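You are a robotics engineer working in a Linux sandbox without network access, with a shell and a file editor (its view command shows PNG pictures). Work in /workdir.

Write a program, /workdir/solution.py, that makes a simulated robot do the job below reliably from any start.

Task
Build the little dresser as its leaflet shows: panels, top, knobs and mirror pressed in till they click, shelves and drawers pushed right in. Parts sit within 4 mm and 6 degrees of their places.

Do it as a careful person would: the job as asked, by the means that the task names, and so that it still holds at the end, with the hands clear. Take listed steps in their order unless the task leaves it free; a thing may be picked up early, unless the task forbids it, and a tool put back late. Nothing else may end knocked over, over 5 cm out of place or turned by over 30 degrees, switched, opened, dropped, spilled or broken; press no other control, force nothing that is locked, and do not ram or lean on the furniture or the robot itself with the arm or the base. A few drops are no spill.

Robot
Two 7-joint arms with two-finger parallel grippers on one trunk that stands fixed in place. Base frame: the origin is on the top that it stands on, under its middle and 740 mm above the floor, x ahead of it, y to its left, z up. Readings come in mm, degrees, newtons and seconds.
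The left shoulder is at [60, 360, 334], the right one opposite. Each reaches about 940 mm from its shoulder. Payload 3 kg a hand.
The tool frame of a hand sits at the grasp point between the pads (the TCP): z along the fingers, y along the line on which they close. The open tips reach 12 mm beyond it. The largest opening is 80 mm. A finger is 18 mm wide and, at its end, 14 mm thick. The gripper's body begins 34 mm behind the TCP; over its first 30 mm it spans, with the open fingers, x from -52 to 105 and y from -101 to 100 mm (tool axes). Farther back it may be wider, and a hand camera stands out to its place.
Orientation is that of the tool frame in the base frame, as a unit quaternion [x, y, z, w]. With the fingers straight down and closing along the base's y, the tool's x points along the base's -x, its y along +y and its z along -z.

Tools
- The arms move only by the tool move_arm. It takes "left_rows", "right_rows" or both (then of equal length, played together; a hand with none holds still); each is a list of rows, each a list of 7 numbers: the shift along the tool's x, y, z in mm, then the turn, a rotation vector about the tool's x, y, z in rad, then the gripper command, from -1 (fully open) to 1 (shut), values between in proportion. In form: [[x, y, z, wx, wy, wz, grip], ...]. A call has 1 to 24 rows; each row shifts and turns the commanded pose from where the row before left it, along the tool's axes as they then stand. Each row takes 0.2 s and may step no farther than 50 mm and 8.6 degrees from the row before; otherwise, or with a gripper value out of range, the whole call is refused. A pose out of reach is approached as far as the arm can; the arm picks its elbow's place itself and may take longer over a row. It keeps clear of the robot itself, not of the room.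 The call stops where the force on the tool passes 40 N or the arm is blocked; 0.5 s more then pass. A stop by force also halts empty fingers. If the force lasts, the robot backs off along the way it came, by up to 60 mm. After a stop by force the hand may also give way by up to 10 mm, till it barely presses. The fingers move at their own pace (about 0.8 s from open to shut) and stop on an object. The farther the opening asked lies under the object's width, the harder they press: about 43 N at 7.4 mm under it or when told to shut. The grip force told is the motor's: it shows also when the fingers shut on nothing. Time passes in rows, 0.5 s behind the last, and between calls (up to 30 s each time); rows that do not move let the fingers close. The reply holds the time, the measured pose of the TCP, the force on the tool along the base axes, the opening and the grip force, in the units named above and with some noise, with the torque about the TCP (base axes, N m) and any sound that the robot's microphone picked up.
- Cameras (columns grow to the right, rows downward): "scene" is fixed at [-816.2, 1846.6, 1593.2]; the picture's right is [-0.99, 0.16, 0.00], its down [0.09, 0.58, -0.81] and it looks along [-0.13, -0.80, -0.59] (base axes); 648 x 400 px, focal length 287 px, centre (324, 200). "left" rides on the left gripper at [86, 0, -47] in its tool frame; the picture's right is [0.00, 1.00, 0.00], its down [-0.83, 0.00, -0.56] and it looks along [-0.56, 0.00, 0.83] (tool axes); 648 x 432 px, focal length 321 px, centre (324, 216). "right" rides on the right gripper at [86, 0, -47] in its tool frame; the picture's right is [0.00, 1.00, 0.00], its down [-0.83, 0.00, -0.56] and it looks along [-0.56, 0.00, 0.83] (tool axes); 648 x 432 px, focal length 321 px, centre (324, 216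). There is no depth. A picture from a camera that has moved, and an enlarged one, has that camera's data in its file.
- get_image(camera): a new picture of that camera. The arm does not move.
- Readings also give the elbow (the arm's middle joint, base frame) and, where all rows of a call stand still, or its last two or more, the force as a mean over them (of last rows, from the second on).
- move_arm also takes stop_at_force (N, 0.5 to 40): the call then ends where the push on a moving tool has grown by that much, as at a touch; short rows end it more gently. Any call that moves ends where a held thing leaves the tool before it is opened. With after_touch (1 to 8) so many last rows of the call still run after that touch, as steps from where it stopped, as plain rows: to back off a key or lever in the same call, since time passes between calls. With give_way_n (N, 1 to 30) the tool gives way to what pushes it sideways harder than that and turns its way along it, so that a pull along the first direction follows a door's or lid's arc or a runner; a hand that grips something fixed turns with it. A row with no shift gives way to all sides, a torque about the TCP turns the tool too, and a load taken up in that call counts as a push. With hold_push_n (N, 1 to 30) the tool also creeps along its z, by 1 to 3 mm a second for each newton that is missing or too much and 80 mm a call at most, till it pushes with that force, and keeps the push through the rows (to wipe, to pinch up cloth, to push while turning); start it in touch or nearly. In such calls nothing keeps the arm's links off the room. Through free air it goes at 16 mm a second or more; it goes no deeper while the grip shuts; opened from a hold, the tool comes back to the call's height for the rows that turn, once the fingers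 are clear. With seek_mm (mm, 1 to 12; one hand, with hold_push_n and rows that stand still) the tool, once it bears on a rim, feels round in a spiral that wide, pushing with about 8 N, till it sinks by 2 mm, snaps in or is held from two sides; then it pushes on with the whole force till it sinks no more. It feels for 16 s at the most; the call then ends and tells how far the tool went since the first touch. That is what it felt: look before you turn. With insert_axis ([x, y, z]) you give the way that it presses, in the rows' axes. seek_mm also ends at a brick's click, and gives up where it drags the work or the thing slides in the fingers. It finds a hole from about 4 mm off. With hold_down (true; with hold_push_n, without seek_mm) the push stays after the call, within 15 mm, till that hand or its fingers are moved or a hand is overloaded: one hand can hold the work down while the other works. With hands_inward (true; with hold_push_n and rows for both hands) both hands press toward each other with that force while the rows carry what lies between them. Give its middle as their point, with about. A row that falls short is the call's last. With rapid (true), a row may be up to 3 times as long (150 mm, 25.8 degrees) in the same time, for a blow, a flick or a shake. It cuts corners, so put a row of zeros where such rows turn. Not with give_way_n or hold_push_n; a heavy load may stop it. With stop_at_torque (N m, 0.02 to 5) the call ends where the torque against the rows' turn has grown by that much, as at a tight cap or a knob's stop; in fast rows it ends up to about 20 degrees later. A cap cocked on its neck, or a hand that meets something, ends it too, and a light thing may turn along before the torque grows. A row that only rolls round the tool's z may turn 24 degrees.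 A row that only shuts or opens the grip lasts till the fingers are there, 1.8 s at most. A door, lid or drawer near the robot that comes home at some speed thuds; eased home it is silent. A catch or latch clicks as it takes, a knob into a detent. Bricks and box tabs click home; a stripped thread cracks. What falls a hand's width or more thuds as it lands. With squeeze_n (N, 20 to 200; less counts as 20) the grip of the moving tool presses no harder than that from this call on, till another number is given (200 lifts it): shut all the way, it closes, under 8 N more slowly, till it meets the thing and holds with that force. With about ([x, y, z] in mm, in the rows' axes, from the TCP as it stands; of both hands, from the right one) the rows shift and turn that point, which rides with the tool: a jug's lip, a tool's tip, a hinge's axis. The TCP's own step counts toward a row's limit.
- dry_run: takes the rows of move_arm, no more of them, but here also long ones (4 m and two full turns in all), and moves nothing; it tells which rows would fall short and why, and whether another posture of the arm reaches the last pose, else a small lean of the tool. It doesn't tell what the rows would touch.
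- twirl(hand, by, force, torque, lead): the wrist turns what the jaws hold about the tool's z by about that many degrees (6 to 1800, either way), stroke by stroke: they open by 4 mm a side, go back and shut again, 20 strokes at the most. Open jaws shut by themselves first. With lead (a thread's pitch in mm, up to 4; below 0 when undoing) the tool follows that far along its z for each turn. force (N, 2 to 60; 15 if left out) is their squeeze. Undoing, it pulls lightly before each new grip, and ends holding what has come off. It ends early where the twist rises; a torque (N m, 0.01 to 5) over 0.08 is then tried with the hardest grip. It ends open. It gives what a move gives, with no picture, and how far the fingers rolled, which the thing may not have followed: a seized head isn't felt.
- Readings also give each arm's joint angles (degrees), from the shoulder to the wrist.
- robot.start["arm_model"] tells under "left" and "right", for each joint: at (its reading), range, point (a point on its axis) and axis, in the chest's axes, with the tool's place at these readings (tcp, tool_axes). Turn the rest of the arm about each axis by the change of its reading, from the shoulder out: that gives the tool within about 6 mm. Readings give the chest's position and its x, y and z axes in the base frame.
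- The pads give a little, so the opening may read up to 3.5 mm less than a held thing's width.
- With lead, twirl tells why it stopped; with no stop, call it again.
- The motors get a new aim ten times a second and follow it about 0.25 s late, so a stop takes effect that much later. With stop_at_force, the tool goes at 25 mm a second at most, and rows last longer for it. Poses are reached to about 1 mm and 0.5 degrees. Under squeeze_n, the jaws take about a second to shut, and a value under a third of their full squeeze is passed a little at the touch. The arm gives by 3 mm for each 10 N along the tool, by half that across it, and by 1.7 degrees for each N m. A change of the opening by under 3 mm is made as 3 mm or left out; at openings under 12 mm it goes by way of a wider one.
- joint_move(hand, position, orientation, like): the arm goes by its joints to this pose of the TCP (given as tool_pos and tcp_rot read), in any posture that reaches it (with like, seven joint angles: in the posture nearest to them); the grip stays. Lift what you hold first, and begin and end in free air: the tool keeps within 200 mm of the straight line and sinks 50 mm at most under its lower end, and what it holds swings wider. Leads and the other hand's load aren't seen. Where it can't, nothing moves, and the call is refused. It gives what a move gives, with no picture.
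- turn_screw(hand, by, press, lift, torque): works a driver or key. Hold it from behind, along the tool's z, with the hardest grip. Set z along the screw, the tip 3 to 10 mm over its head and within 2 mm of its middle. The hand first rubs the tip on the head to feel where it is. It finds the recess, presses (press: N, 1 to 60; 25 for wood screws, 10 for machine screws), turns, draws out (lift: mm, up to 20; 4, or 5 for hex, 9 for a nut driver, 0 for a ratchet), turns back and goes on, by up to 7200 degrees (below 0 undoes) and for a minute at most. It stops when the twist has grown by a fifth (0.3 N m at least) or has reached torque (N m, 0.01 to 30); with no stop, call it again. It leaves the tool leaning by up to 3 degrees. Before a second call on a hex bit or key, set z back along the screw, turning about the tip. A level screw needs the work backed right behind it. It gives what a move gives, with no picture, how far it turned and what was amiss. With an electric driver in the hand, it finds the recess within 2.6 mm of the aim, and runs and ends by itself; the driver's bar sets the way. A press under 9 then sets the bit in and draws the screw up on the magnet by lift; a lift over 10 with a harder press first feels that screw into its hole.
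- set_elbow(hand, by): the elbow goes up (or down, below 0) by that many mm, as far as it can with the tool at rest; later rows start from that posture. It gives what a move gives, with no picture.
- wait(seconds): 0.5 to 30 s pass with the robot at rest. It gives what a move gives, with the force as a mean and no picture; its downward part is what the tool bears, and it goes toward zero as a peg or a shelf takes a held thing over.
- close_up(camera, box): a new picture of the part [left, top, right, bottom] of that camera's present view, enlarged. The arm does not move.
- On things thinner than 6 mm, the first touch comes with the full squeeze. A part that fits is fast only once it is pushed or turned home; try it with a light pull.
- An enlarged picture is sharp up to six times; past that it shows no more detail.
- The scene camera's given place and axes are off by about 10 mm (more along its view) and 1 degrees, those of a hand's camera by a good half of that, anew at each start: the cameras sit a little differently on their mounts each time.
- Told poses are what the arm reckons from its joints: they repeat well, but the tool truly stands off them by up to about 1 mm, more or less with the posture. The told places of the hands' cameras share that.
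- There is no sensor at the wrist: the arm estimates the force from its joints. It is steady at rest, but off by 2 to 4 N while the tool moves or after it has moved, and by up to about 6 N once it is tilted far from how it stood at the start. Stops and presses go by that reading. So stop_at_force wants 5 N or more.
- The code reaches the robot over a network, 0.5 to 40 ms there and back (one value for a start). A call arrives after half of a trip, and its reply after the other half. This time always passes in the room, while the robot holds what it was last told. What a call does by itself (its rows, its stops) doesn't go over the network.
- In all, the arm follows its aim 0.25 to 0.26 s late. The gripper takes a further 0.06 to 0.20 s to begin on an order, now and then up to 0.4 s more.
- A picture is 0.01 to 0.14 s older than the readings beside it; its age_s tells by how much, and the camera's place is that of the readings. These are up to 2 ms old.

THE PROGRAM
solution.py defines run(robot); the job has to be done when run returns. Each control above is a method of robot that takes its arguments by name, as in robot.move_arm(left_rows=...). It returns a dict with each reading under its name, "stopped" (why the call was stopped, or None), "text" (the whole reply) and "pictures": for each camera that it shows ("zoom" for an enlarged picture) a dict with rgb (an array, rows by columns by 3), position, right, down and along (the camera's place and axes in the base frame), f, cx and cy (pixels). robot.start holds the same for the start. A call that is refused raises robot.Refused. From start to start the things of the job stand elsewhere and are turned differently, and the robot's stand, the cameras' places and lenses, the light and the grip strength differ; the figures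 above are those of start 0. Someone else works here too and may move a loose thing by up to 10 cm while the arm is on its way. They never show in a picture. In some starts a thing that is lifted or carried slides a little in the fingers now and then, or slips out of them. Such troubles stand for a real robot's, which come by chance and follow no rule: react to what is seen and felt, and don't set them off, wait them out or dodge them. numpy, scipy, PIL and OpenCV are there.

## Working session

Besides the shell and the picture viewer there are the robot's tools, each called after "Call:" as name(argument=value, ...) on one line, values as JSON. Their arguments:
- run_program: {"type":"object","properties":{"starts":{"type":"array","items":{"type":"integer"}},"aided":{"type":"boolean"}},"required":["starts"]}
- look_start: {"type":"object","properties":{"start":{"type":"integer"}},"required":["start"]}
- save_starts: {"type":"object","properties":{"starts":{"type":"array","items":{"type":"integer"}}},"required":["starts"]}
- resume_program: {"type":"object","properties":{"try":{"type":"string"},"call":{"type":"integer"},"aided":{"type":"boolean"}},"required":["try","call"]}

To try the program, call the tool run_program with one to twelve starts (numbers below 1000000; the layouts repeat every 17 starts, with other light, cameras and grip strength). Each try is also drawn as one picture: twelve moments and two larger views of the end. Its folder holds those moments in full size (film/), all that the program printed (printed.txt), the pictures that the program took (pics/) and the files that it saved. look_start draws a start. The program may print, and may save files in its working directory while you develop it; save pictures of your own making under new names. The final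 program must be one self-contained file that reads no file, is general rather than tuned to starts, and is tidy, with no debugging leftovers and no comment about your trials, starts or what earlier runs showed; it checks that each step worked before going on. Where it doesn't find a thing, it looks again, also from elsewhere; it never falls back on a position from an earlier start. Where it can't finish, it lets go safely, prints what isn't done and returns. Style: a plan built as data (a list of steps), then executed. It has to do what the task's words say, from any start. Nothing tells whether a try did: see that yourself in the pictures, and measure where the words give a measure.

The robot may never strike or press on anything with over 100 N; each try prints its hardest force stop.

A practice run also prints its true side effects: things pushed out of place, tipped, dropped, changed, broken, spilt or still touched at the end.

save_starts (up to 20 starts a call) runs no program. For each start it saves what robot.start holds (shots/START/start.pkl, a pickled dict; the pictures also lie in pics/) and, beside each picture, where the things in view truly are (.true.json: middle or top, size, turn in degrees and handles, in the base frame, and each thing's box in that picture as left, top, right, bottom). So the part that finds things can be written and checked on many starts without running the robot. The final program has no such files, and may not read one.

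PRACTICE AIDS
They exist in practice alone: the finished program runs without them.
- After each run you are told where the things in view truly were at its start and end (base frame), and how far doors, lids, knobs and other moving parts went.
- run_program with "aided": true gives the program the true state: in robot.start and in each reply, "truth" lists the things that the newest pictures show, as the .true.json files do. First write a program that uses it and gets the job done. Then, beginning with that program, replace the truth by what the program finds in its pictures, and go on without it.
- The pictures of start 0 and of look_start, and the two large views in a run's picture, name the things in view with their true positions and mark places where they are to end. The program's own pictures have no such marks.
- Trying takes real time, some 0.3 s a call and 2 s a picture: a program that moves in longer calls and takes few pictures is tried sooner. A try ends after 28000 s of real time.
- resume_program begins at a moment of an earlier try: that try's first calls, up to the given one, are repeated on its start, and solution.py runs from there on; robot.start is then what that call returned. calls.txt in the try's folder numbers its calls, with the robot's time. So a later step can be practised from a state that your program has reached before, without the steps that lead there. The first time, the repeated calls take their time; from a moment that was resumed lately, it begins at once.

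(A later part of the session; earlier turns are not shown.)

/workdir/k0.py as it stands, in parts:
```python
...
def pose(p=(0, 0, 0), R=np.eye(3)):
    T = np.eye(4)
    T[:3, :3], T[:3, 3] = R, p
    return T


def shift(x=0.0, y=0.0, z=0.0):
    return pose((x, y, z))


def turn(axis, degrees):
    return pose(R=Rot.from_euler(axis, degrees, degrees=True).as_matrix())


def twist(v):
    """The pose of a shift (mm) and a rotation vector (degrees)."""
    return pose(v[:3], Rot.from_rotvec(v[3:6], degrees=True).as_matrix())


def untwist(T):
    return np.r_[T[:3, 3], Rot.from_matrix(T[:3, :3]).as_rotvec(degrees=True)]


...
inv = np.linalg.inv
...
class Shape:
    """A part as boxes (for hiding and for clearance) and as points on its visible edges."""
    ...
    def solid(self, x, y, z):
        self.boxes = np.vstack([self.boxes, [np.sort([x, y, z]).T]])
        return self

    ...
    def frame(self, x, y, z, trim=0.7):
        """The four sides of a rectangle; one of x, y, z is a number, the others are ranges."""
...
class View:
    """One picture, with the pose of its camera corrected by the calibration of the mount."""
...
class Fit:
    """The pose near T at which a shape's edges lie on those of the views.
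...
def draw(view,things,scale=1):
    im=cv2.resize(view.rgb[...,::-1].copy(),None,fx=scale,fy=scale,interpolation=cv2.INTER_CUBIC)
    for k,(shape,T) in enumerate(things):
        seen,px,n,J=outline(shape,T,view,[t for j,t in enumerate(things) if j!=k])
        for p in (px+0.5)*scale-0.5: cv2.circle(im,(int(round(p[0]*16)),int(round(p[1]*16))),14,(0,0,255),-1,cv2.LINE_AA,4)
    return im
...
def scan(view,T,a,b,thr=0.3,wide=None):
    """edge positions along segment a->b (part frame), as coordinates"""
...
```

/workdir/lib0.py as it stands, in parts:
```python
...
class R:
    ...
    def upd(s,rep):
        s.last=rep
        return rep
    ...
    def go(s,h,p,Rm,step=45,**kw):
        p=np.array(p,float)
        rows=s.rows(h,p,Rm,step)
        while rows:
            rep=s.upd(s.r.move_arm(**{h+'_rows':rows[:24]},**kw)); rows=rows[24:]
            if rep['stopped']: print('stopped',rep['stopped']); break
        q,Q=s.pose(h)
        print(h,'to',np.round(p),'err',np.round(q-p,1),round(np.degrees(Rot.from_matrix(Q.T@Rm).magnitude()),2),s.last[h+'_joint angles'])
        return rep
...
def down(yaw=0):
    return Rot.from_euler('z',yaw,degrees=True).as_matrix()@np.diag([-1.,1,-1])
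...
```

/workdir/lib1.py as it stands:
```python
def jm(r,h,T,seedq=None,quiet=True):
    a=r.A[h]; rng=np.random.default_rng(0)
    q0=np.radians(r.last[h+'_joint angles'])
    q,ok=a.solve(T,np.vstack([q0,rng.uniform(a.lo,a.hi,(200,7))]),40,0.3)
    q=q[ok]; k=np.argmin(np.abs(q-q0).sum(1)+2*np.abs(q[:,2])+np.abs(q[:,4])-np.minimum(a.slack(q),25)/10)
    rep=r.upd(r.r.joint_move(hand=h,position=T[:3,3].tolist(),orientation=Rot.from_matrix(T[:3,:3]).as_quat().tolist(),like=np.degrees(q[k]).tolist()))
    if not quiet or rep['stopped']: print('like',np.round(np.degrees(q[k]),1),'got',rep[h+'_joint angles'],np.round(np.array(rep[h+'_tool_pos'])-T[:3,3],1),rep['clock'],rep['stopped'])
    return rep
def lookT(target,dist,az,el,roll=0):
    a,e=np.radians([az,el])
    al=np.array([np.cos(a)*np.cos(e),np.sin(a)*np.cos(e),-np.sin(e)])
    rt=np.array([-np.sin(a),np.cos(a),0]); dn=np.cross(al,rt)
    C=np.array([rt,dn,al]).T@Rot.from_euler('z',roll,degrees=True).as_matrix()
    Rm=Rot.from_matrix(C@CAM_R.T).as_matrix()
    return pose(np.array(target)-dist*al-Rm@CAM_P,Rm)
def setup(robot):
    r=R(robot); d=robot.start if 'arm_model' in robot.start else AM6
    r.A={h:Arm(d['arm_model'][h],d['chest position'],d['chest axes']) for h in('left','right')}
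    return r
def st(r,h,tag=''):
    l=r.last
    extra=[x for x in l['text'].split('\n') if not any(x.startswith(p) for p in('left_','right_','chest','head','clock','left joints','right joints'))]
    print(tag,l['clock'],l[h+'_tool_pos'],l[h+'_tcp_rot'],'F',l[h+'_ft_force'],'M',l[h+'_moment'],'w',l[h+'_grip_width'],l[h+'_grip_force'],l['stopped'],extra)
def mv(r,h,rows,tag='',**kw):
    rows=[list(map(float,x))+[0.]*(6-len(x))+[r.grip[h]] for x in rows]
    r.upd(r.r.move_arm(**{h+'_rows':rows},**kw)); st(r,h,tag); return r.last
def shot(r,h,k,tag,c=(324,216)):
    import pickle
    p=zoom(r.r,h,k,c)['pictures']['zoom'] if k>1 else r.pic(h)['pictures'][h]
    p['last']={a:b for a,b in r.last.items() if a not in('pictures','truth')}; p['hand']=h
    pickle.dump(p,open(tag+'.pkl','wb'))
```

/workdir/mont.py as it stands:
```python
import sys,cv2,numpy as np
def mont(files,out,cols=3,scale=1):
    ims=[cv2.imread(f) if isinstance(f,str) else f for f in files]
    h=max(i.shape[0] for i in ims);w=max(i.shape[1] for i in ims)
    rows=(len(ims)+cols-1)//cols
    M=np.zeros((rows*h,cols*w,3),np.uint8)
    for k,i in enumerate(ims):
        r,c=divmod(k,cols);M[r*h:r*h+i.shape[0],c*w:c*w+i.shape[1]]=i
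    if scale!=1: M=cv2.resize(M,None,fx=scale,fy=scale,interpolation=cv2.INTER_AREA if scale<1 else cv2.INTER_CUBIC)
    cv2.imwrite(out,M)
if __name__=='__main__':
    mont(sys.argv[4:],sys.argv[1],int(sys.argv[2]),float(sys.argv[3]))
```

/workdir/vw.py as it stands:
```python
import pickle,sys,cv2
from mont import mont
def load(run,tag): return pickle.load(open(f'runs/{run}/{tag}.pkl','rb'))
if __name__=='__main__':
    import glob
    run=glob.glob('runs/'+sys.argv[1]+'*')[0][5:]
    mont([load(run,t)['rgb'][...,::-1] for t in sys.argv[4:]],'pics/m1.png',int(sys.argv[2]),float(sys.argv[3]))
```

View /workdir/pics/m1.png

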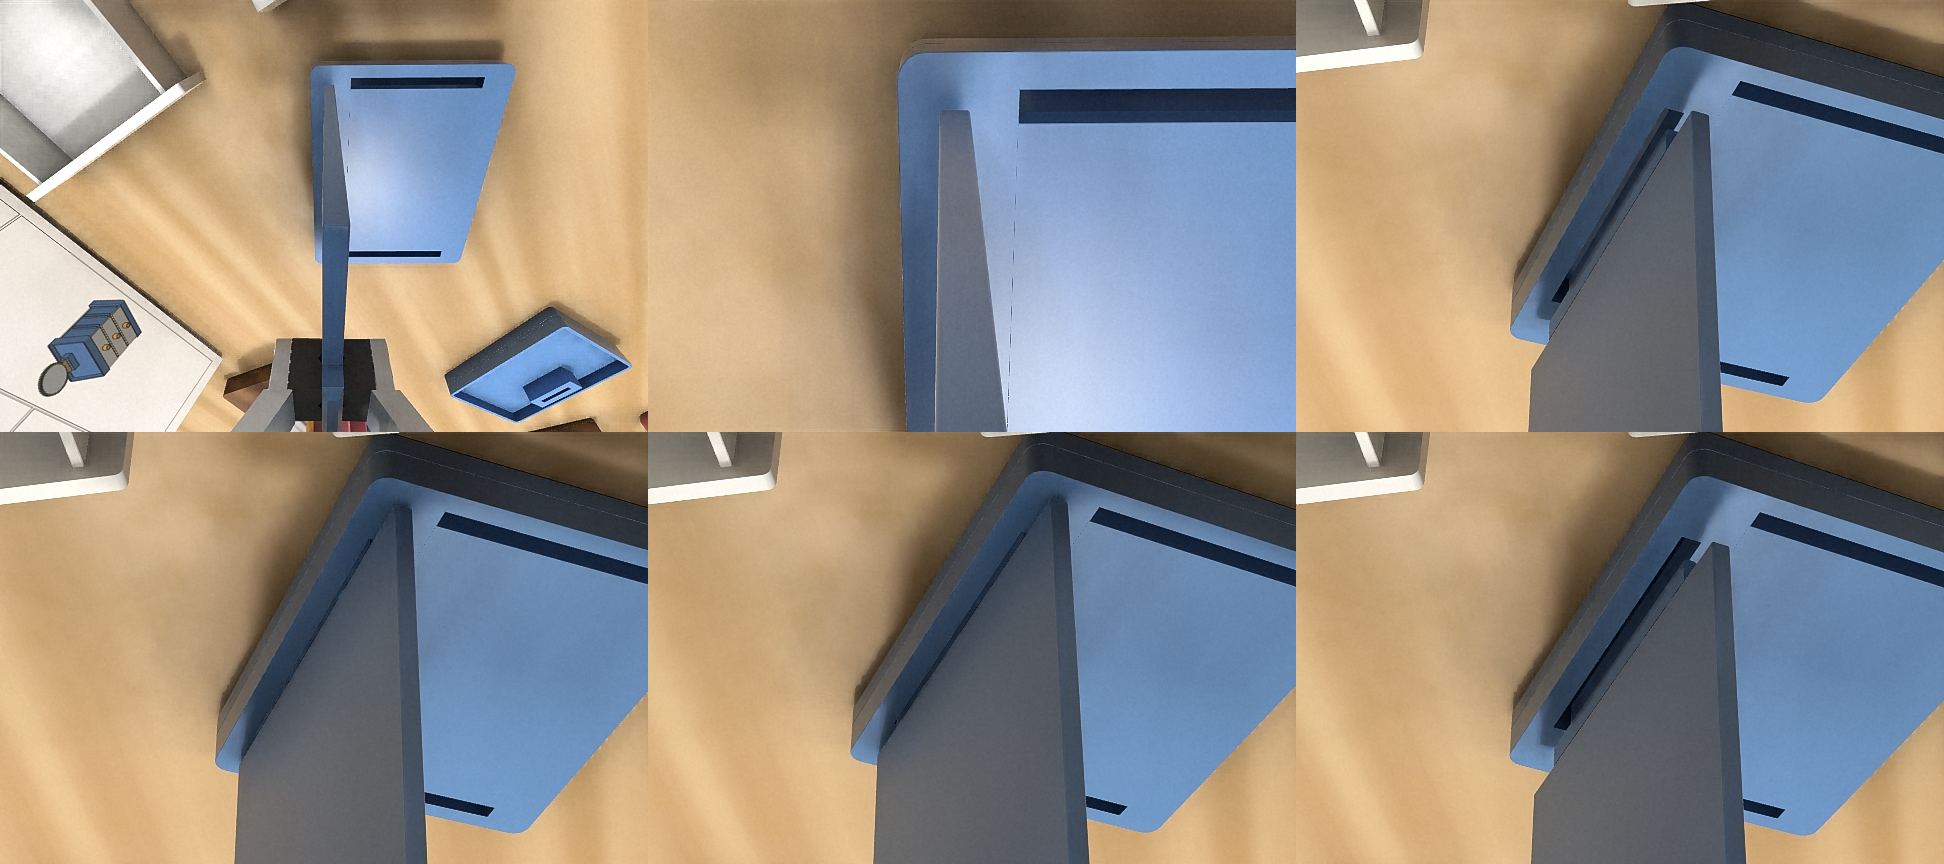

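```bash
cd /workdir; sed -i 's/l\[.stopped.\],extra)/[e[:110] for e in extra])/' lib1.py; cat >> lib1.py <<'E'
def toT(r,h,T,**kw):
    return r.go(h,T[:3,3],T[:3,:3],**kw)
def rel(r,h,G): print('   rel',np.round(untwist(inv(G)@pose(*r.pose(h))),2))
D0=pose(R=down(0))
E
sed -i "s/        print(h,'to'/        if 0: print(h,'to'/" lib0.py
cat > e1.py <<'E'
def run(robot):
    r=setup(robot); r.grip['left']=1
    PL=shift(295,139)@turn('z',-120)@twist([-.2,.3,0,0,0,-1.1])
    G=PL@shift(0,44,18+116)@turn('z',180)@D0
    mv(r,'left',[[0,0,2]]*8,'down',stop_at_force=6)
    for i in range(8):
        l=mv(r,'left',[[0,0,1.2]],'press'); 
        if 'click' in l['text']: break
    rel(r,'left',G)
    toT(r,'left',G); mv(r,'left',[[0,0,-3]]*2,'lift'); toT(r,'left',G@shift(z=0.3)); st(r,'left')
    r.grip['left']=0.4; mv(r,'left',[[0,0,0]],'open'); mv(r,'left',[[0,0,-40]]*4)
    S=shift(496.6,457,135)@turn('z',-1)@D0
    jm(r,'left',S@shift(z=-170)); toT(r,'left',S@shift(z=-30)); toT(r,'left',S)
    r.grip['left']=1; mv(r,'left',[[0,0,0]],'shut'); mv(r,'left',[[0,0,-40]]*5,'lift'); shot(r,'left',1,'S0')
    r.go('left',[380,250,330],down(0))
    jm(r,'right',lookT([380,250,275],300,90,0)); shot(r,'right',2.5,'S1')
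    r.go('left',[380,250,330],down(90)); shot(r,'right',2.3,'S2')
    for k,z in enumerate((220,256,297)):
        r.go('left',[380,250,330+275-z],down(90)); shot(r,'right',6,f'S{k+3}')
E
cat lib0.py k0.py am6.py lib1.py e1.py > solution.py
```

```text
(no output)
```

Call:
resume_program(try="007_start6", call=53, aided=true)

```text
start 6: the program ran to its end; ended at 114 s after 31 calls; force stops 0; side effects: dr side0 is still touched; picture: runs/009_start6/film.png
truly, at the start (base frame, mm): dresser plinth middle [295.0, 139.0, 9.0], turned -120.0 degrees; slide-in shelf middle [495.0, 375.0, 49.0], turned -1.0 degrees; slide-in shelf middle [494.0, 334.0, 49.0], turned -1.0 degrees; little drawer middle [250.0, -19.0, 19.0], turned 177.0 degrees; little drawer middle [425.0, -14.0, 19.0], turned -180.0 degrees; little drawer middle [256.0, -163.0, 19.0], turned 174.0 degrees; back panel middle [497.0, 498.0, 80.0], turned -1.0 degrees; side panel middle [497.0, 457.0, 80.0], turned -91.0 degrees; side panel middle [496.0, 416.0, 80.0], turned -91.0 degrees; dresser top middle [265.0, 412.0, 14.0], turned 26.0 degrees; round mirror middle [494.0, 293.0, 57.0], turned -1.0 degrees; dresser leaflet middle [626.0, 31.0, 133.0], turned -90.0 degrees; dish divider middle [265.0, 595.0, 35.0], turned -180.0 degrees; dish divider middle [265.0, 635.0, 35.0], turned -180.0 degrees; panel block middle [495.0, 396.0, 10.0], turned -91.0 degrees; dish divider middle [265.0, 675.0, 35.0], turned -180.0 degrees
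truly, at the end (base frame, mm): dresser plinth middle [296.0, 139.0, 9.0], turned -121.0 degrees; slide-in shelf middle [495.0, 375.0, 49.0], turned -1.0 degrees; slide-in shelf middle [494.0, 334.0, 49.0], turned -1.0 degrees; little drawer middle [250.0, -19.0, 19.0], turned 177.0 degrees; little drawer middle [425.0, -14.0, 19.0], turned -180.0 degrees; little drawer middle [256.0, -163.0, 19.0], turned 174.0 degrees; back panel middle [333.0, 116.0, 79.0], turned 59.0 degrees; side panel middle [380.0, 249.0, 254.0], turned 0.0 degrees; side panel middle [495.0, 416.0, 80.0], turned -91.0 degrees; dresser top middle [265.0, 412.0, 14.0], turned 26.0 degrees; round mirror middle [494.0, 293.0, 57.0], turned -1.0 degrees; dresser leaflet middle [626.0, 31.0, 133.0], turned -90.0 degrees; panel block middle [495.0, 396.0, 10.0], turned -91.0 degrees; knob block middle [421.0, -137.0, 9.0], turned -126.0 degrees
down 85.1 [333.4, 116.3, 135.8] [-0.493, 0.87, -0.001, -0.003] F [-0.9, -0.4, 0.0] M [-0.14, -0.09, 0.17] w 4.5 41.1 ['stopped in row 8 (left hand): the force on the tool changed by as much as was asked; the commanded pose now li']
press 85.8 [333.2, 116.1, 135.7] [-0.493, 0.87, -0.001, -0.003] F [-1.5, 1.4, 5.0] M [-0.13, 0.05, 0.29] w 4.5 40.9 []
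press 86.5 [333.5, 115.9, 135.6] [-0.493, 0.87, -0.001, -0.003] F [-1.6, 1.8, 7.7] M [-0.12, 0.13, 0.3] w 4.5 41.1 []
press 87.2 [333.2, 115.7, 135.6] [-0.494, 0.869, 0.0, -0.002] F [-1.6, 2.9, 10.4] M [-0.05, 0.07, 0.23] w 4.5 40.6 []
press 87.9 [333.9, 115.3, 135.4] [-0.494, 0.869, 0.001, -0.002] F [-2.6, 2.1, 17.2] M [0.04, -0.13, 0.25] w 4.5 41.1 []
press 88.6 [333.9, 115.3, 134.7] [-0.494, 0.869, -0.001, -0.002] F [-2.6, 3.2, 19.7] M [0.09, 0.04, 0.18] w 4.5 40.8 ['heard: snap']
press 89.3 [334.1, 115.1, 134.7] [-0.493, 0.87, 0.0, -0.002] F [-2.8, 2.8, 21.4] M [0.05, 0.16, 0.3] w 4.5 41.2 []
press 90.0 [334.6, 114.9, 134.5] [-0.493, 0.87, 0.001, -0.002] F [-4.0, 4.2, 24.8] M [0.1, 0.26, 0.16] w 4.5 41.2 []
press 90.7 [334.8, 114.7, 134.5] [-0.494, 0.869, 0.0, -0.002] F [-3.1, 6.1, 28.1] M [0.11, 0.27, 0.14] w 4.5 40.8 []
   rel [ 0.45 -2.34 -0.5  -0.11  0.2  -0.33]
lift 92.4 [333.3, 115.6, 134.4] [-0.493, 0.87, -0.003, 0.0] F [3.5, -1.4, 9.4] M [-0.28, 0.03, 0.44] w 4.5 41.1 []
 93.1 [332.7, 116.3, 134.5] [-0.492, 0.871, -0.002, -0.001] F [3.0, -3.7, 8.4] M [-0.2, 0.09, 0.51] w 4.5 40.9 []
open 94.5 [332.8, 116.3, 134.5] [-0.492, 0.871, -0.002, -0.001] F [-0.7, 1.7, -0.2] M [-0.22, 0.03, 0.25] w 23.4 0.1 []
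 95.8 [329.6, 116.9, 290.9] [-0.492, 0.871, 0.002, 0.001] F [-2.0, 0.3, -1.6] M [0.02, -0.21, 0.11] w 23.4 0.1 []
shut 101.6 [497.1, 456.6, 134.8] [0.009, 1.0, 0.004, 0.003] F [0.5, 0.0, -1.2] M [-0.08, 0.11, 0.2] w 4.5 40.6 []
lift 103.1 [495.2, 455.4, 335.1] [0.01, 1.0, 0.004, 0.002] F [0.1, -0.6, -1.5] M [0.08, 0.15, 0.13] w 4.5 40.9 []
```

```bash
cd /workdir; python3 vw.py 009 3 1 S0 S1 S2 S3 S4 S5
```

```text
(no output)
```

View /workdir/pics/m1.png

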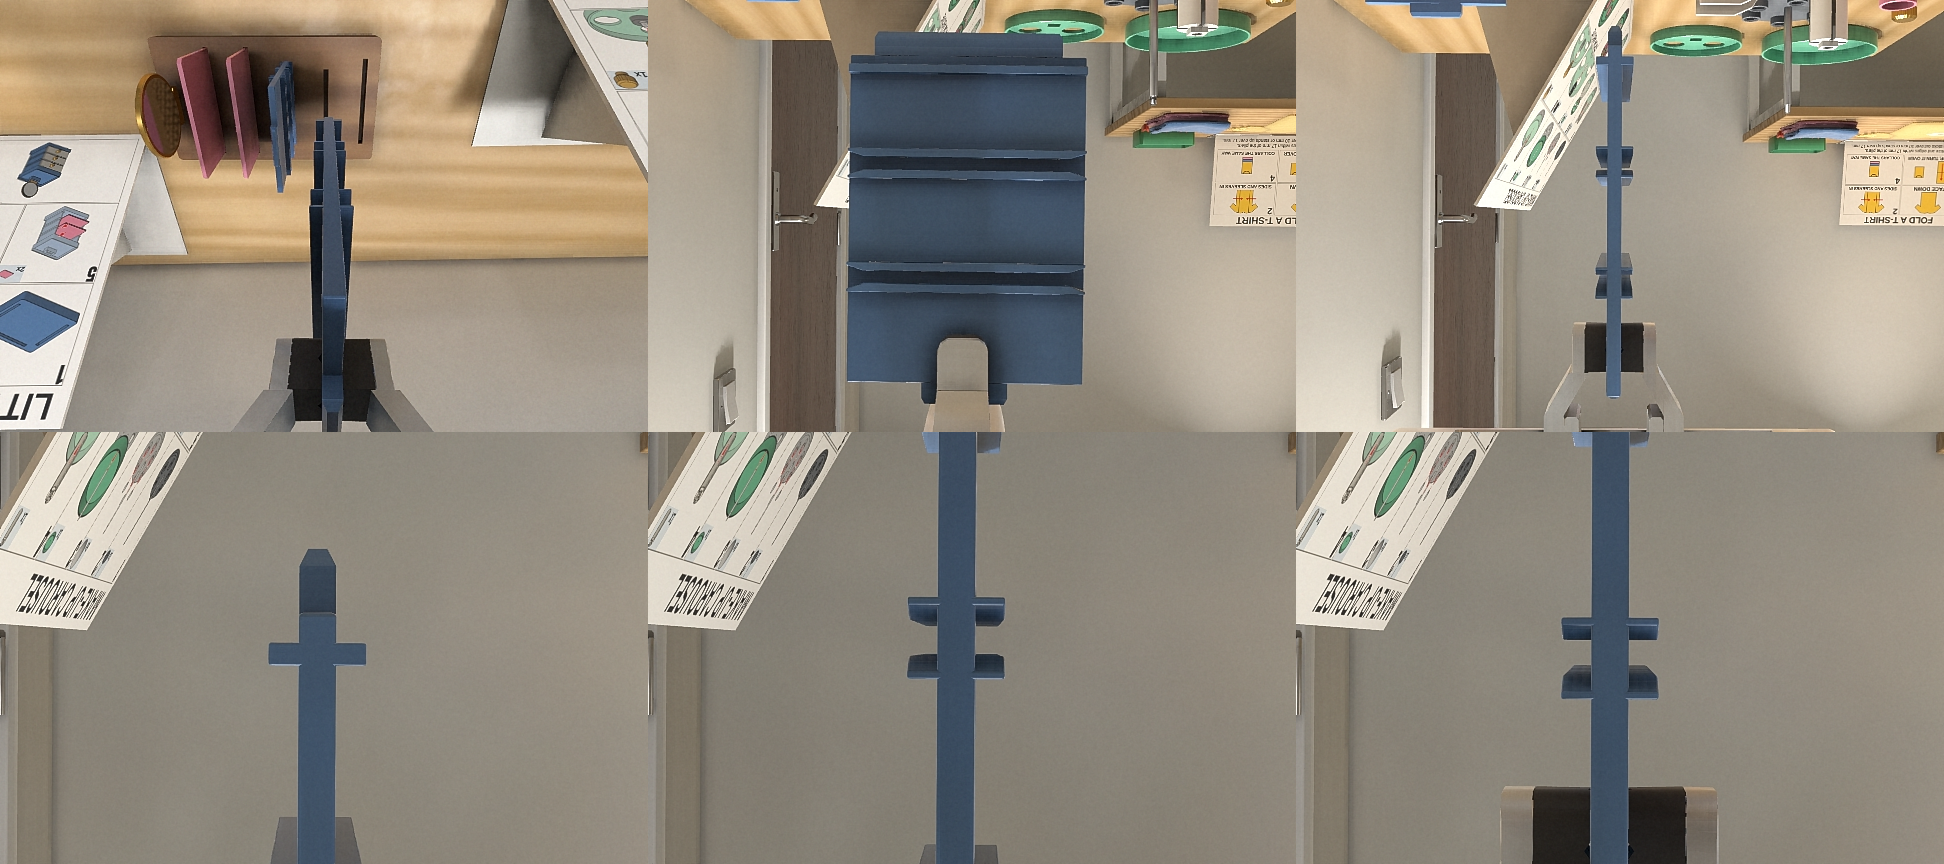

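```bash
cd /workdir; cat > c2.py <<'E'
from k0 import *
from vw import *
np.set_printoptions(precision=2,suppress=True,linewidth=200)
M=pickle.load(open('M6.pkl','rb'))
S=Shape().solid((-44,44),(-2.5,2.5),(0,122))
for y in(-2.5,2.5): S.frame((-44,44),y,(0,122))
v=View(load('009_start6','S1'),M['right'])
f=Fit(S,shift(380,250,214),[v],[3,3,3,1,1,1]); print(untwist(f.T),f.score)
print(scan(v,f.T,(20,-2.5,-12),(20,-2.5,135),.5,(5,0,0)))
print(scan(v,f.T,(20,-6.5,0),(20,-6.5,100),.5,(5,0,0)))
print(scan(v,f.T,(-50,-2.5,-4),(50,-2.5,-4),.5,(0,0,1)),scan(v,f.T,(-50,-2.5,125),(50,-2.5,125),.5,(0,0,1)),scan(v,f.T,(12,-2.5,118),(12,-2.5,135),.5,(1,0,0)))
print('back')
B=Shape().solid((-61.5,61.5),(-2.5,2.5),(0,122)).frame((-61.5,61.5),-2.5,(0,122))
v=View(load('006_start6','B0'),M['right'])
f=Fit(B,shift(380,250,214),[v],[3,3,3,1,1,1]); print(untwist(f.T),f.score)
print(scan(v,f.T,(-50,-2.5,-4),(50,-2.5,-4),.5,(0,0,1)),scan(v,f.T,(-50,-2.5,125),(50,-2.5,125),.5,(0,0,1)),scan(v,f.T,(15,-2.5,-15),(15,-2.5,135),.5,(1,0,0)))
print('drawer')
D=Shape().solid((-61,61),(0,6),(0,37)).frame((-61,61),(0,6),37,1.5).frame((-61,61),0,(0,37),2)
vs=[View(load('006_start6',t),M['right']) for t in('D0','D1')]
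T=shift(425,-14+44.5)@turn('z',180)
f=Fit(D,T,vs,[2,2,0,0,0,1]); print(untwist(f.T),f.score); T=f.T
for v in vs:
    for z in(37,33):
        print(z,'x@3',scan(v,T,(-66,3,z),(66,3,z),1,(0,1,0)))
        print(z,'x@40',scan(v,T,(-66,40,z),(66,40,z),.5,(0,5,0)))
        print(z,'x@75',scan(v,T,(-66,75,z),(66,75,z),.5,(0,3,0)))
        print(z,'y',scan(v,T,(20,-10,z),(20,100,z),.5,(10,0,0)))
v=vs[1]
print('front',scan(v,T,(0,0,-5),(0,0,45),.5,(1,0,0)),scan(v,T,(-10,0,18.5),(10,0,18.5),.5))
mont([draw(v,[(D,T)],1.4) for v in vs],'pics/m1.png',2)
E
python3 c2.py
```

```text
[381.47 250.63 214.44  -0.01   0.6    0.01] 0.822314052411071
[(-8.55, 0.53), (-6.1, 0.06), (-0.15, 0.11), (1.45, 0.07), (3.41, 0.37), (6.46, 0.49), (9.46, 0.15), (32.47, 0.05), (35.07, 0.32), (36.77, 0.06), (38.12, 0.64), (40.72, 0.05), (42.97, 0.7), (45.97, 0.71), (47.02, 0.12), (48.27, 0.15), (74.48, 0.06), (77.08, 0.24), (77.88, 0.57), (80.73, 0.76), (85.63, 0.66), (88.63, 0.43), (91.19, 0.1), (122.15, 0.67)]
[(0.7, 0.12), (2.25, 0.07), (4.15, 0.38), (7.15, 0.5), (10.16, 0.15), (32.82, 0.05), (35.42, 0.32), (37.07, 0.06), (38.37, 0.65), (40.97, 0.05), (43.22, 0.7), (46.17, 0.71), (47.17, 0.12), (48.42, 0.15), (74.29, 0.05), (76.84, 0.22), (77.64, 0.57), (80.49, 0.77), (85.29, 0.67), (88.24, 0.43), (90.75, 0.1)]
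[(-36.14, 0.07), (-35.09, 0.85), (35.14, 0.46)] [(-15.98, 0.9), (-13.73, 0.09), (-9.88, 0.16), (-8.88, 1.38), (-7.83, 0.07), (10.28, 1.27), (11.23, 0.13), (16.03, 0.88), (37.34, 0.06), (39.34, 0.07), (44.55, 0.2), (46.15, 0.06), (47.9, 0.55), (49.25, 0.05)] [(121.71, 0.08), (124.72, 0.06), (126.42, 0.05), (130.24, 1.51)]
back
[381.59 250.42 214.45  -0.01   0.14   0.12] 0.7633552772566807
[(-49.3, 0.06), (-45.0, 0.6), (45.05, 0.43), (49.3, 0.54)] [(-20.14, 0.68), (-15.68, 0.17), (-11.78, 0.24), (-9.83, 1.34), (-7.78, 0.1), (0.48, 0.05), (7.53, 0.06), (9.43, 1.35), (11.68, 0.32), (19.78, 0.7), (40.65, 0.06), (45.6, 0.21), (49.2, 0.74)] [(-12.95, 0.21), (-8.45, 1.07), (-0.2, 0.1), (1.41, 0.06), (122.55, 0.09), (125.95, 0.11), (130.25, 0.98), (134.15, 0.07)]
drawer
[426.53  30.48   0.     0.     0.   179.75] 0.6641312284212135
37 x@3 [(-60.1, 0.59), (60.85, 0.44)]
37 x@40 [(-49.94, 0.66), (-47.24, 0.25), (-42.29, 0.08), (-40.49, 0.13), (-38.74, 0.22), (41.14, 0.16), (43.39, 0.11), (44.79, 0.09), (48.24, 0.42), (50.94, 0.75)]
37 x@75 [(-49.99, 0.84), (-47.19, 0.2), (-43.69, 0.06), (-41.94, 0.08), (-40.19, 0.45), (-22.38, 0.05), (41.39, 0.14), (43.29, 0.17), (44.84, 0.09), (48.19, 0.46), (50.89, 0.6)]
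37 y [(-0.2, 0.55), (4.81, 0.61), (8.56, 0.12), (10.11, 0.35), (10.86, 0.25), (26.87, 0.08), (79.94, 0.07), (84.54, 0.2), (85.54, 0.2), (87.89, 1.11), (88.84, 0.1), (98.9, 0.11)]
33 x@3 [(-61.4, 0.62), (61.85, 0.47)]
33 x@40 [(-50.99, 0.71), (-48.29, 0.27), (-43.29, 0.09), (-41.39, 0.14), (-39.69, 0.24), (41.84, 0.18), (44.04, 0.12), (45.39, 0.11), (49.04, 0.45), (51.74, 0.8)]
33 x@75 [(-51.09, 0.89), (-48.29, 0.21), (-44.74, 0.07), (-42.99, 0.09), (-41.19, 0.47), (-37.49, 0.05), (-22.98, 0.06), (-14.83, 0.05), (42.04, 0.16), (43.99, 0.18), (45.59, 0.1), (48.94, 0.48), (51.74, 0.64)]
33 y [(-1.0, 0.55), (4.11, 0.6), (7.86, 0.12), (9.46, 0.34), (10.26, 0.24), (26.57, 0.08), (80.69, 0.07), (85.34, 0.2), (86.34, 0.19), (88.74, 1.1), (89.7, 0.1), (99.7, 0.08)]
37 x@3 [(-60.5, 0.63), (60.45, 0.81)]
37 x@40 [(-50.09, 0.83), (-47.34, 0.34), (-41.24, 0.1), (-39.34, 0.26), (33.39, 0.06), (37.04, 0.08), (38.24, 0.09), (39.19, 0.37), (40.74, 0.13), (47.24, 0.41), (50.04, 1.08)]
37 x@75 [(-49.99, 0.59), (-47.14, 0.78), (-45.74, 0.15), (-43.29, 0.06), (-40.64, 0.06), (43.24, 0.07), (45.79, 0.18), (47.34, 0.64), (50.09, 0.97)]
37 y [(0.15, 0.29), (5.21, 0.32), (7.11, 0.06), (39.37, 0.09), (44.87, 0.1), (47.63, 0.41), (51.13, 0.14), (80.19, 0.41), (82.09, 1.5), (83.84, 0.06), (87.29, 0.07), (92.9, 0.09)]
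33 x@3 [(-62.15, 0.49), (62.15, 0.76)]
33 x@40 [(-51.44, 0.86), (-48.64, 0.42), (-40.44, 0.18), (34.14, 0.06), (38.04, 0.08), (40.34, 0.2), (48.54, 0.42), (51.49, 1.13)]
33 x@75 [(-51.39, 0.58), (-48.39, 0.65), (-46.04, 0.21), (-41.59, 0.07), (39.74, 0.06), (41.99, 0.09), (46.24, 0.25), (48.69, 0.44), (51.49, 0.86)]
33 y [(3.26, 0.28), (8.51, 0.31), (10.41, 0.06), (43.87, 0.09), (49.23, 0.09), (52.08, 0.4), (55.68, 0.14), (85.49, 0.39), (87.49, 1.44), (89.3, 0.05), (93.0, 0.06), (99.3, 0.08)]
front [(-2.0, 0.06), (0.41, 0.25), (15.02, 0.08), (16.42, 0.06), (19.52, 0.16), (22.18, 0.37), (37.19, 0.33), (43.4, 0.22)] [(-3.38, 0.56), (-2.63, 0.31), (-0.73, 0.08), (2.48, 0.2), (3.33, 0.36)]
```

View /workdir/pics/m1.png

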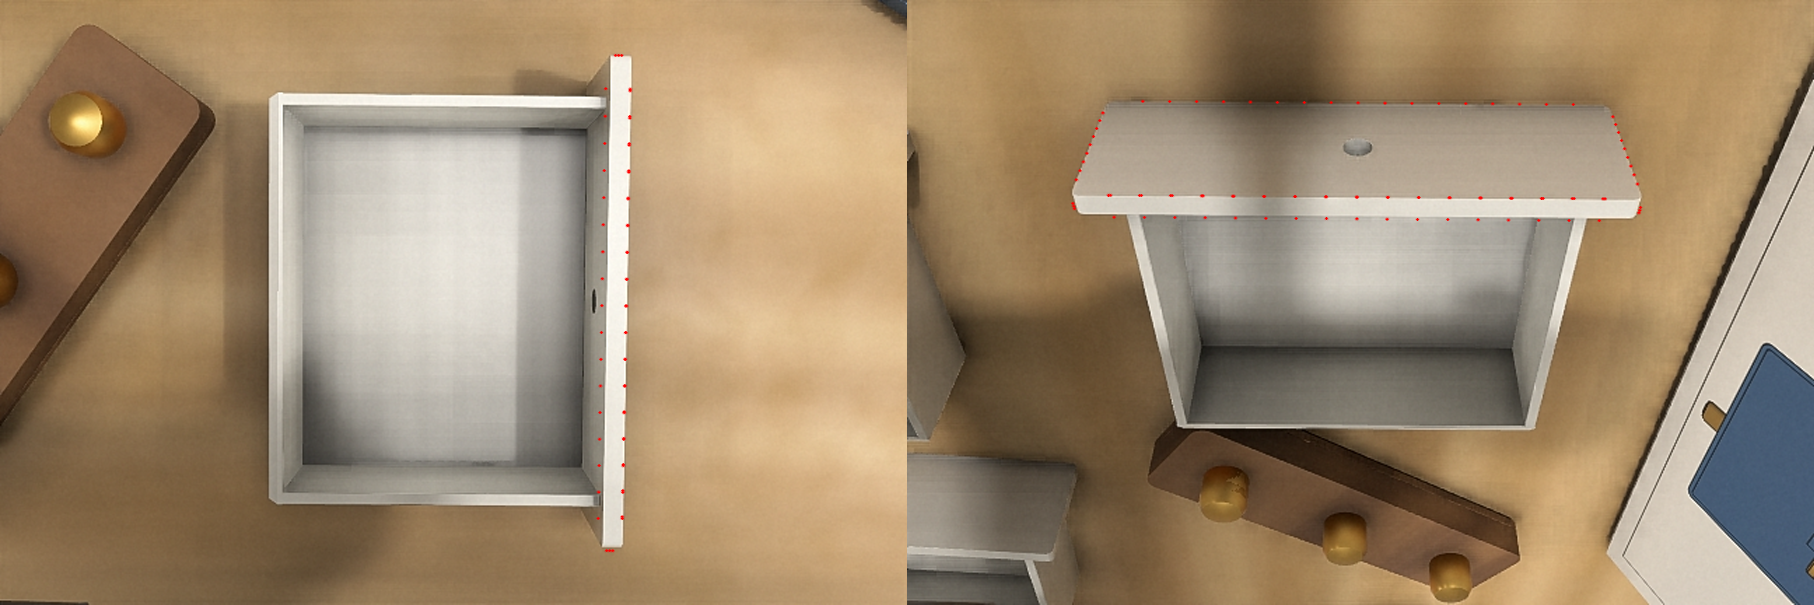

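```bash
cd /workdir
cat > lib2.py <<'E'
import pickle
np.set_printoptions(precision=2,suppress=True,linewidth=200)
MNT=pickle.load(open('/workdir/M6.pkl','rb'))
class H:
    def __init__(s,r,h,grip=-1):
        s.r,s.h,s.grip=r,h,grip; s.cmd=s.T
    @property
    def T(s): return pose(*s.r.pose(s.h))
    @property
    def F(s): return np.array(s.r.last[s.h+'_ft_force'])
    def path(s,Ts,step=45,astep=8,tag=None,**kw):
        rows=[];c=s.cmd
        for G in Ts:
            rv=Rot.from_matrix(c[:3,:3].T@G[:3,:3]).as_rotvec(); d=G[:3,3]-c[:3,3]
            n=int(max(1,np.ceil(np.linalg.norm(d)/step),np.ceil(np.degrees(np.linalg.norm(rv))/astep)))
            Rc=c[:3,:3]
            for i in range(n):
                rows.append([*map(float,Rc.T@d/n),*map(float,rv/n),s.grip]); Rc=Rc@Rot.from_rotvec(rv/n).as_matrix()
            c=G
        s.cmd=c
        while rows:
            l=s.r.upd(s.r.r.move_arm(**{s.h+'_rows':rows[:24]},**kw)); rows=rows[24:]
            if l['stopped']: s.cmd=s.T; break
        if tag or l['stopped'] or 'heard' in l['text']: st(s.r,s.h,tag or '')
        return l
    def to(s,G,**kw): return s.path([G],**kw)
    def up(s,z,**kw): return s.to(shift(z=z)@s.cmd,**kw)
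    def jm(s,G): jm(s.r,s.h,G); s.cmd=G
    def set(s,g,**kw): s.grip=g; return s.to(s.cmd,tag='grip',**kw)
    def settle(s,G,tip=np.eye(4),n=4):
        for i in range(n):
            e=untwist(inv(s.T@tip)@G@tip)
            if np.abs(e[:3]).max()<0.35 and np.abs(e[3:]).max()<0.3: break
            s.to(s.cmd@tip@twist(e)@inv(tip))
        print('settle',i,untwist(inv(s.T@tip)@G@tip))
    def view(s,k=1,c=(324,216),tag='tmp'):
        shot(s.r,s.h,k,tag,c); return View(pickle.load(open(tag+'.pkl','rb')),MNT[s.h])
    def press(s,d,n=8,step=1.5,fmax=36,snaps=1):
        for i in range(n):
            l=s.to(shift(*(step*np.array(d)))@s.cmd,tag='press')
            snaps-=l['text'].count('snap')
            if snaps<=0 or l['stopped'] or np.linalg.norm(s.F)>fmax: break
        s.to(s.T)
PLS=Shape().solid((-68,68),(-54,54),(0,18)).frame((-68,68),(-54,54),18,6).frame((-68,68),(-54,54),0,6).frame((56.2,61.8),(-38.3,32.3),18).frame((-56.2,-61.8),(-38.3,32.3),18)
E
cat > e1.py <<'E'
def run(robot):
    r=setup(robot); L=H(r,'left',1); Rr=H(r,'right')
    Rr.jm(pose([350,-300,400],down(0)))
    PL=shift(295.5,139)@turn('z',-121)
    for k,x in enumerate((59,-59)):
        if k:
            S=shift(495.6,416,135)@turn('z',-1)@D0
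            L.jm(S@shift(z=-170)); L.to(S@shift(z=-30)); L.to(S); L.set(1); L.up(200)
        G=PL@shift(x,-3,18+116)@turn('z',90)@D0
        L.to(G@shift(z=-170)); L.to(G@shift(x=-0,z=-14))
        f=Fit(PLS,PL,[L.view(1,tag=f'P{k}')],[2,2,1,0,0,1]); print('plinth',untwist(inv(PL)@f.T),f.score); PL=f.T
        G=PL@shift(x,-3,18+116)@turn('z',90)@D0
        L.settle(G@shift(z=-12),shift(z=125))
        L.to(L.cmd@shift(z=16),step=2,stop_at_force=6); rel(r,'left',G)
        L.press([0,0,-1]); L.set(0.4); L.up(170)
    TP=shift(265.1,413)@turn('z',25)
    g=shift(0,24,27.5)@turn('z',-90)@D0
    L.jm(TP@g@shift(z=-200)); L.set(-0.6); L.to(TP@g@shift(z=-30)); L.settle(TP@g@shift(z=-10)); L.to(L.cmd@shift(z=10)); L.set(1); L.up(250,tag='lifted'); L.view(1,tag='TH')
    L.to(shift(380,200,400)@TP[:4,:4]@shift(0,0,0)@g@inv(pose(R=(TP@g)[:3,:3]))@pose(R=(TP@g)[:3,:3]) if 0 else pose([380,200,400],(TP@g)[:3,:3]))
    print(L.T@inv(g))
E
cat lib0.py k0.py am6.py lib1.py lib2.py e1.py > solution.py; tail -12 runs/009_start6/calls.txt
```

```text
73 103.1 s get_image
74 104.8 s move_arm
75 108.5 s joint_move
76 108.5 s close_up
77 111.4 s move_arm
78 111.4 s close_up
79 112.3 s move_arm
80 112.3 s close_up
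81 113.1 s move_arm
82 113.1 s close_up
83 113.8 s move_arm
84 113.8 s close_up
```

Call:
resume_program(try="009_start6", call=75)

```text
start 6: the program crashed; ended at 152 s after 44 calls; force stops 0; side effects: none; picture: runs/010_start6/film.png
truly, at the start (base frame, mm): dresser plinth middle [295.0, 139.0, 9.0], turned -120.0 degrees; slide-in shelf middle [495.0, 375.0, 49.0], turned -1.0 degrees; slide-in shelf middle [494.0, 334.0, 49.0], turned -1.0 degrees; little drawer middle [250.0, -19.0, 19.0], turned 177.0 degrees; little drawer middle [425.0, -14.0, 19.0], turned -180.0 degrees; little drawer middle [256.0, -163.0, 19.0], turned 174.0 degrees; back panel middle [497.0, 498.0, 80.0], turned -1.0 degrees; side panel middle [497.0, 457.0, 80.0], turned -91.0 degrees; side panel middle [496.0, 416.0, 80.0], turned -91.0 degrees; dresser top middle [265.0, 412.0, 14.0], turned 26.0 degrees; round mirror middle [494.0, 293.0, 57.0], turned -1.0 degrees; dresser leaflet middle [626.0, 31.0, 133.0], turned -90.0 degrees; dish divider middle [265.0, 595.0, 35.0], turned -180.0 degrees; dish divider middle [265.0, 635.0, 35.0], turned -180.0 degrees; panel block middle [495.0, 396.0, 10.0], turned -91.0 degrees; dish divider middle [265.0, 675.0, 35.0], turned -180.0 degrees
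truly, at the end (base frame, mm): dresser plinth middle [311.0, 133.0, 9.0], turned -128.0 degrees; slide-in shelf middle [494.0, 334.0, 49.0], turned -1.0 degrees; little drawer middle [250.0, -19.0, 19.0], turned 177.0 degrees; little drawer middle [425.0, -14.0, 19.0], turned -180.0 degrees; little drawer middle [256.0, -163.0, 19.0], turned 174.0 degrees; back panel middle [351.0, 102.0, 78.0], turned 52.0 degrees; side panel middle [273.0, 88.0, 80.0], turned -127.0 degrees; side panel middle [346.0, 181.0, 88.0], turned -122.0 degrees; dresser top middle [265.0, 412.0, 14.0], turned 26.0 degrees; drawer knob middle [380.0, -108.0, 20.0], turned -126.0 degrees; drawer knob middle [421.0, -137.0, 20.0], turned -126.0 degrees; drawer knob middle [462.0, -166.0, 20.0], turned -126.0 degrees; round mirror middle [494.0, 293.0, 57.0], turned -1.0 degrees; pink corner tray middle [292.0, -340.0, 15.0], turned -90.0 degrees; panel block middle [495.0, 396.0, 10.0], turned -91.0 degrees; dresser leaflet middle [626.0, 31.0, 133.0], turned -90.0 degrees
 the force on the tool changed by as much as was asked; the commanded pose now li']
   rel [  0.18   0.18 -11.24  -0.36  -0.02   0.13]
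press 143.0 [327.6, 191.4, 145.0] [0.277, 0.961, 0.001, 0.001] F [-1.0, 1.1, 2.4] M [0.12, 0.02, 0.17] w 4.5 40.8 []
press 143.7 [328.2, 191.2, 144.9] [0.277, 0.961, 0.001, 0.0] F [-1.8, 1.2, 8.4] M [0.18, 0.13, 0.22] w 4.5 41.5 []
press 144.4 [328.6, 191.0, 144.9] [0.276, 0.961, 0.001, -0.001] F [-2.7, 1.9, 11.4] M [0.21, 0.07, 0.19] w 4.5 40.6 []
press 145.1 [328.5, 190.4, 144.9] [0.276, 0.961, 0.002, -0.001] F [-2.7, 2.1, 15.9] M [0.19, 0.24, 0.18] w 4.5 41.1 []
press 145.8 [328.7, 190.5, 144.9] [0.276, 0.961, 0.002, 0.0] F [-2.1, 2.0, 18.6] M [0.19, 0.23, 0.25] w 4.5 41.5 []
press 146.5 [329.7, 190.0, 144.5] [0.276, 0.961, 0.001, 0.0] F [-1.9, 1.8, 24.1] M [0.06, 0.39, 0.31] w 4.5 40.5 []
press 147.2 [330.1, 189.8, 144.4] [0.277, 0.961, 0.001, 0.002] F [-1.8, 1.2, 26.1] M [0.17, 0.1, 0.29] w 4.5 40.6 []
press 147.9 [330.4, 189.9, 144.3] [0.277, 0.961, 0.001, 0.002] F [-1.1, 0.8, 28.7] M [0.18, 0.17, 0.2] w 4.5 40.7 []
grip 150.3 [330.5, 189.7, 143.3] [0.277, 0.961, 0.001, 0.001] F [-0.7, 1.8, 1.3] M [0.04, -0.16, 0.19] w 23.4 0.0 []
Traceback (most recent call last):
  File "solution.py", line 429, in run
    L.jm(TP@g@shift(z=-200)); L.set(-0.6); L.to(TP@g@shift(z=-30)); L.settle(TP@g@shift(z=-10)); L.to(L.cmd@shift(z=10)); L.set(1); L.up(250,tag='lifted'); L.view(1,tag='TH')
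    ~~~~^^^^^^^^^^^^^^^^^^^^
  File "solution.py", line 395, in jm
    def jm(s,G): jm(s.r,s.h,G); s.cmd=G
                 ~~^^^^^^^^^^^
  File "solution.py", line 337, in jm
    q=q[ok]; k=np.argmin(np.abs(q-q0).sum(1)+2*np.abs(q[:,2])+np.abs(q[:,4])-np.minimum(a.slack(q),25)/10)
               ~~~~~~~~~^^^^^^^^^^^^^^^^^^^^^^^^^^^^^^^^^^^^^^^^^^^^^^^^^^^^^^^^^^^^^^^^^^^^^^^^^^^^^^^^^^
ValueError: attempt to get argmin of an empty sequence
```

```bash
cd /workdir; grep -v ^press runs/010_start6/printed.txt | cut -c1-200 | head -20; python3 vw.py 010 2 1 P0 P1; tail -52 runs/010_start6/calls.txt | head -32 | tr '\n' ';'
```

```text
plinth [-0.98  0.25  0.44  0.    0.   -0.39] 0.6714446289773555
settle 3 [ 0.27 -0.03 -0.44 -0.08  0.14  0.18]
 119.3 [263.0, 90.6, 142.2] [0.269, 0.963, -0.001, 0.001] F [-1.5, 0.0, 0.4] M [-0.07, -0.09, 0.35] w 4.5 41.7 ['stopped in row 4 (left hand): the force on the tool changed by as much as was asked; th
   rel [-0.23 -0.23 -7.76  0.08 -0.14 -0.18]
grip 126.7 [263.5, 90.5, 135.0] [0.269, 0.963, -0.002, 0.001] F [0.2, 1.9, 1.0] M [-0.21, 0.08, 0.21] w 23.4 0.1 []
grip 132.8 [495.9, 415.6, 134.6] [0.01, 1.0, 0.001, -0.002] F [-1.1, 0.4, 1.1] M [0.04, -0.13, 0.17] w 4.5 41.3 []
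 138.4 [324.1, 192.2, 148.2] [0.269, 0.963, 0.0, -0.002] F [-1.9, 0.0, -0.5] M [-0.01, 0.13, 0.19] w 4.5 41.4 ['heard: pop']
plinth [-1.04  2.41 -0.68  0.    0.   -0.64] 0.3742833779501951
settle 3 [-0.24 -0.91 -0.37  0.36  0.02 -0.13]
 142.3 [327.5, 191.2, 145.0] [0.277, 0.961, 0.003, 0.001] F [-0.9, 1.0, 1.1] M [-0.13, -0.05, 0.16] w 4.5 40.5 ['stopped in row 2 (left hand): the force on the tool changed by as much as was asked; th
   rel [  0.18   0.18 -11.24  -0.36  -0.02   0.13]
grip 150.3 [330.5, 189.7, 143.3] [0.277, 0.961, 0.001, 0.001] F [-0.7, 1.8, 1.3] M [0.04, -0.16, 0.19] w 23.4 0.0 []
Traceback (most recent call last):
  File "solution.py", line 429, in run
    L.jm(TP@g@shift(z=-200)); L.set(-0.6); L.to(TP@g@shift(z=-30)); L.settle(TP@g@shift(z=-10)); L.to(L.cmd@shift(z=10)); L.set(1); L.up(250,tag='lifted'); L.view(1,tag='TH')
    ~~~~^^^^^^^^^^^^^^^^^^^^
68 98.5 s joint_move;69 99.8 s move_arm;70 100.5 s move_arm;71 101.6 s move_arm;72 103.1 s move_arm;73 103.1 s get_image;74 104.8 s move_arm;75 108.5 s joint_move;76 112.3 s joint_move;77 113.8 s move_arm;78 115.1 s move_arm;79 115.1 s get_image;80 115.8 s move_arm;81 116.6 s move_arm;82 117.3 s move_arm;83 118.0 s move_arm;84 119.3 s move_arm;85 120.0 s move_arm;86 120.7 s move_arm;87 121.4 s move_arm;88 122.1 s move_arm;89 122.8 s move_arm;90 123.5 s move_arm;91 124.2 s move_arm;92 124.9 s move_arm;93 125.6 s move_arm;94 126.7 s move_arm;95 128.0 s move_arm;96 129.7 s joint_move;97 131.0 s move_arm;98 131.7 s move_arm;99 132.8 s move_arm;
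```

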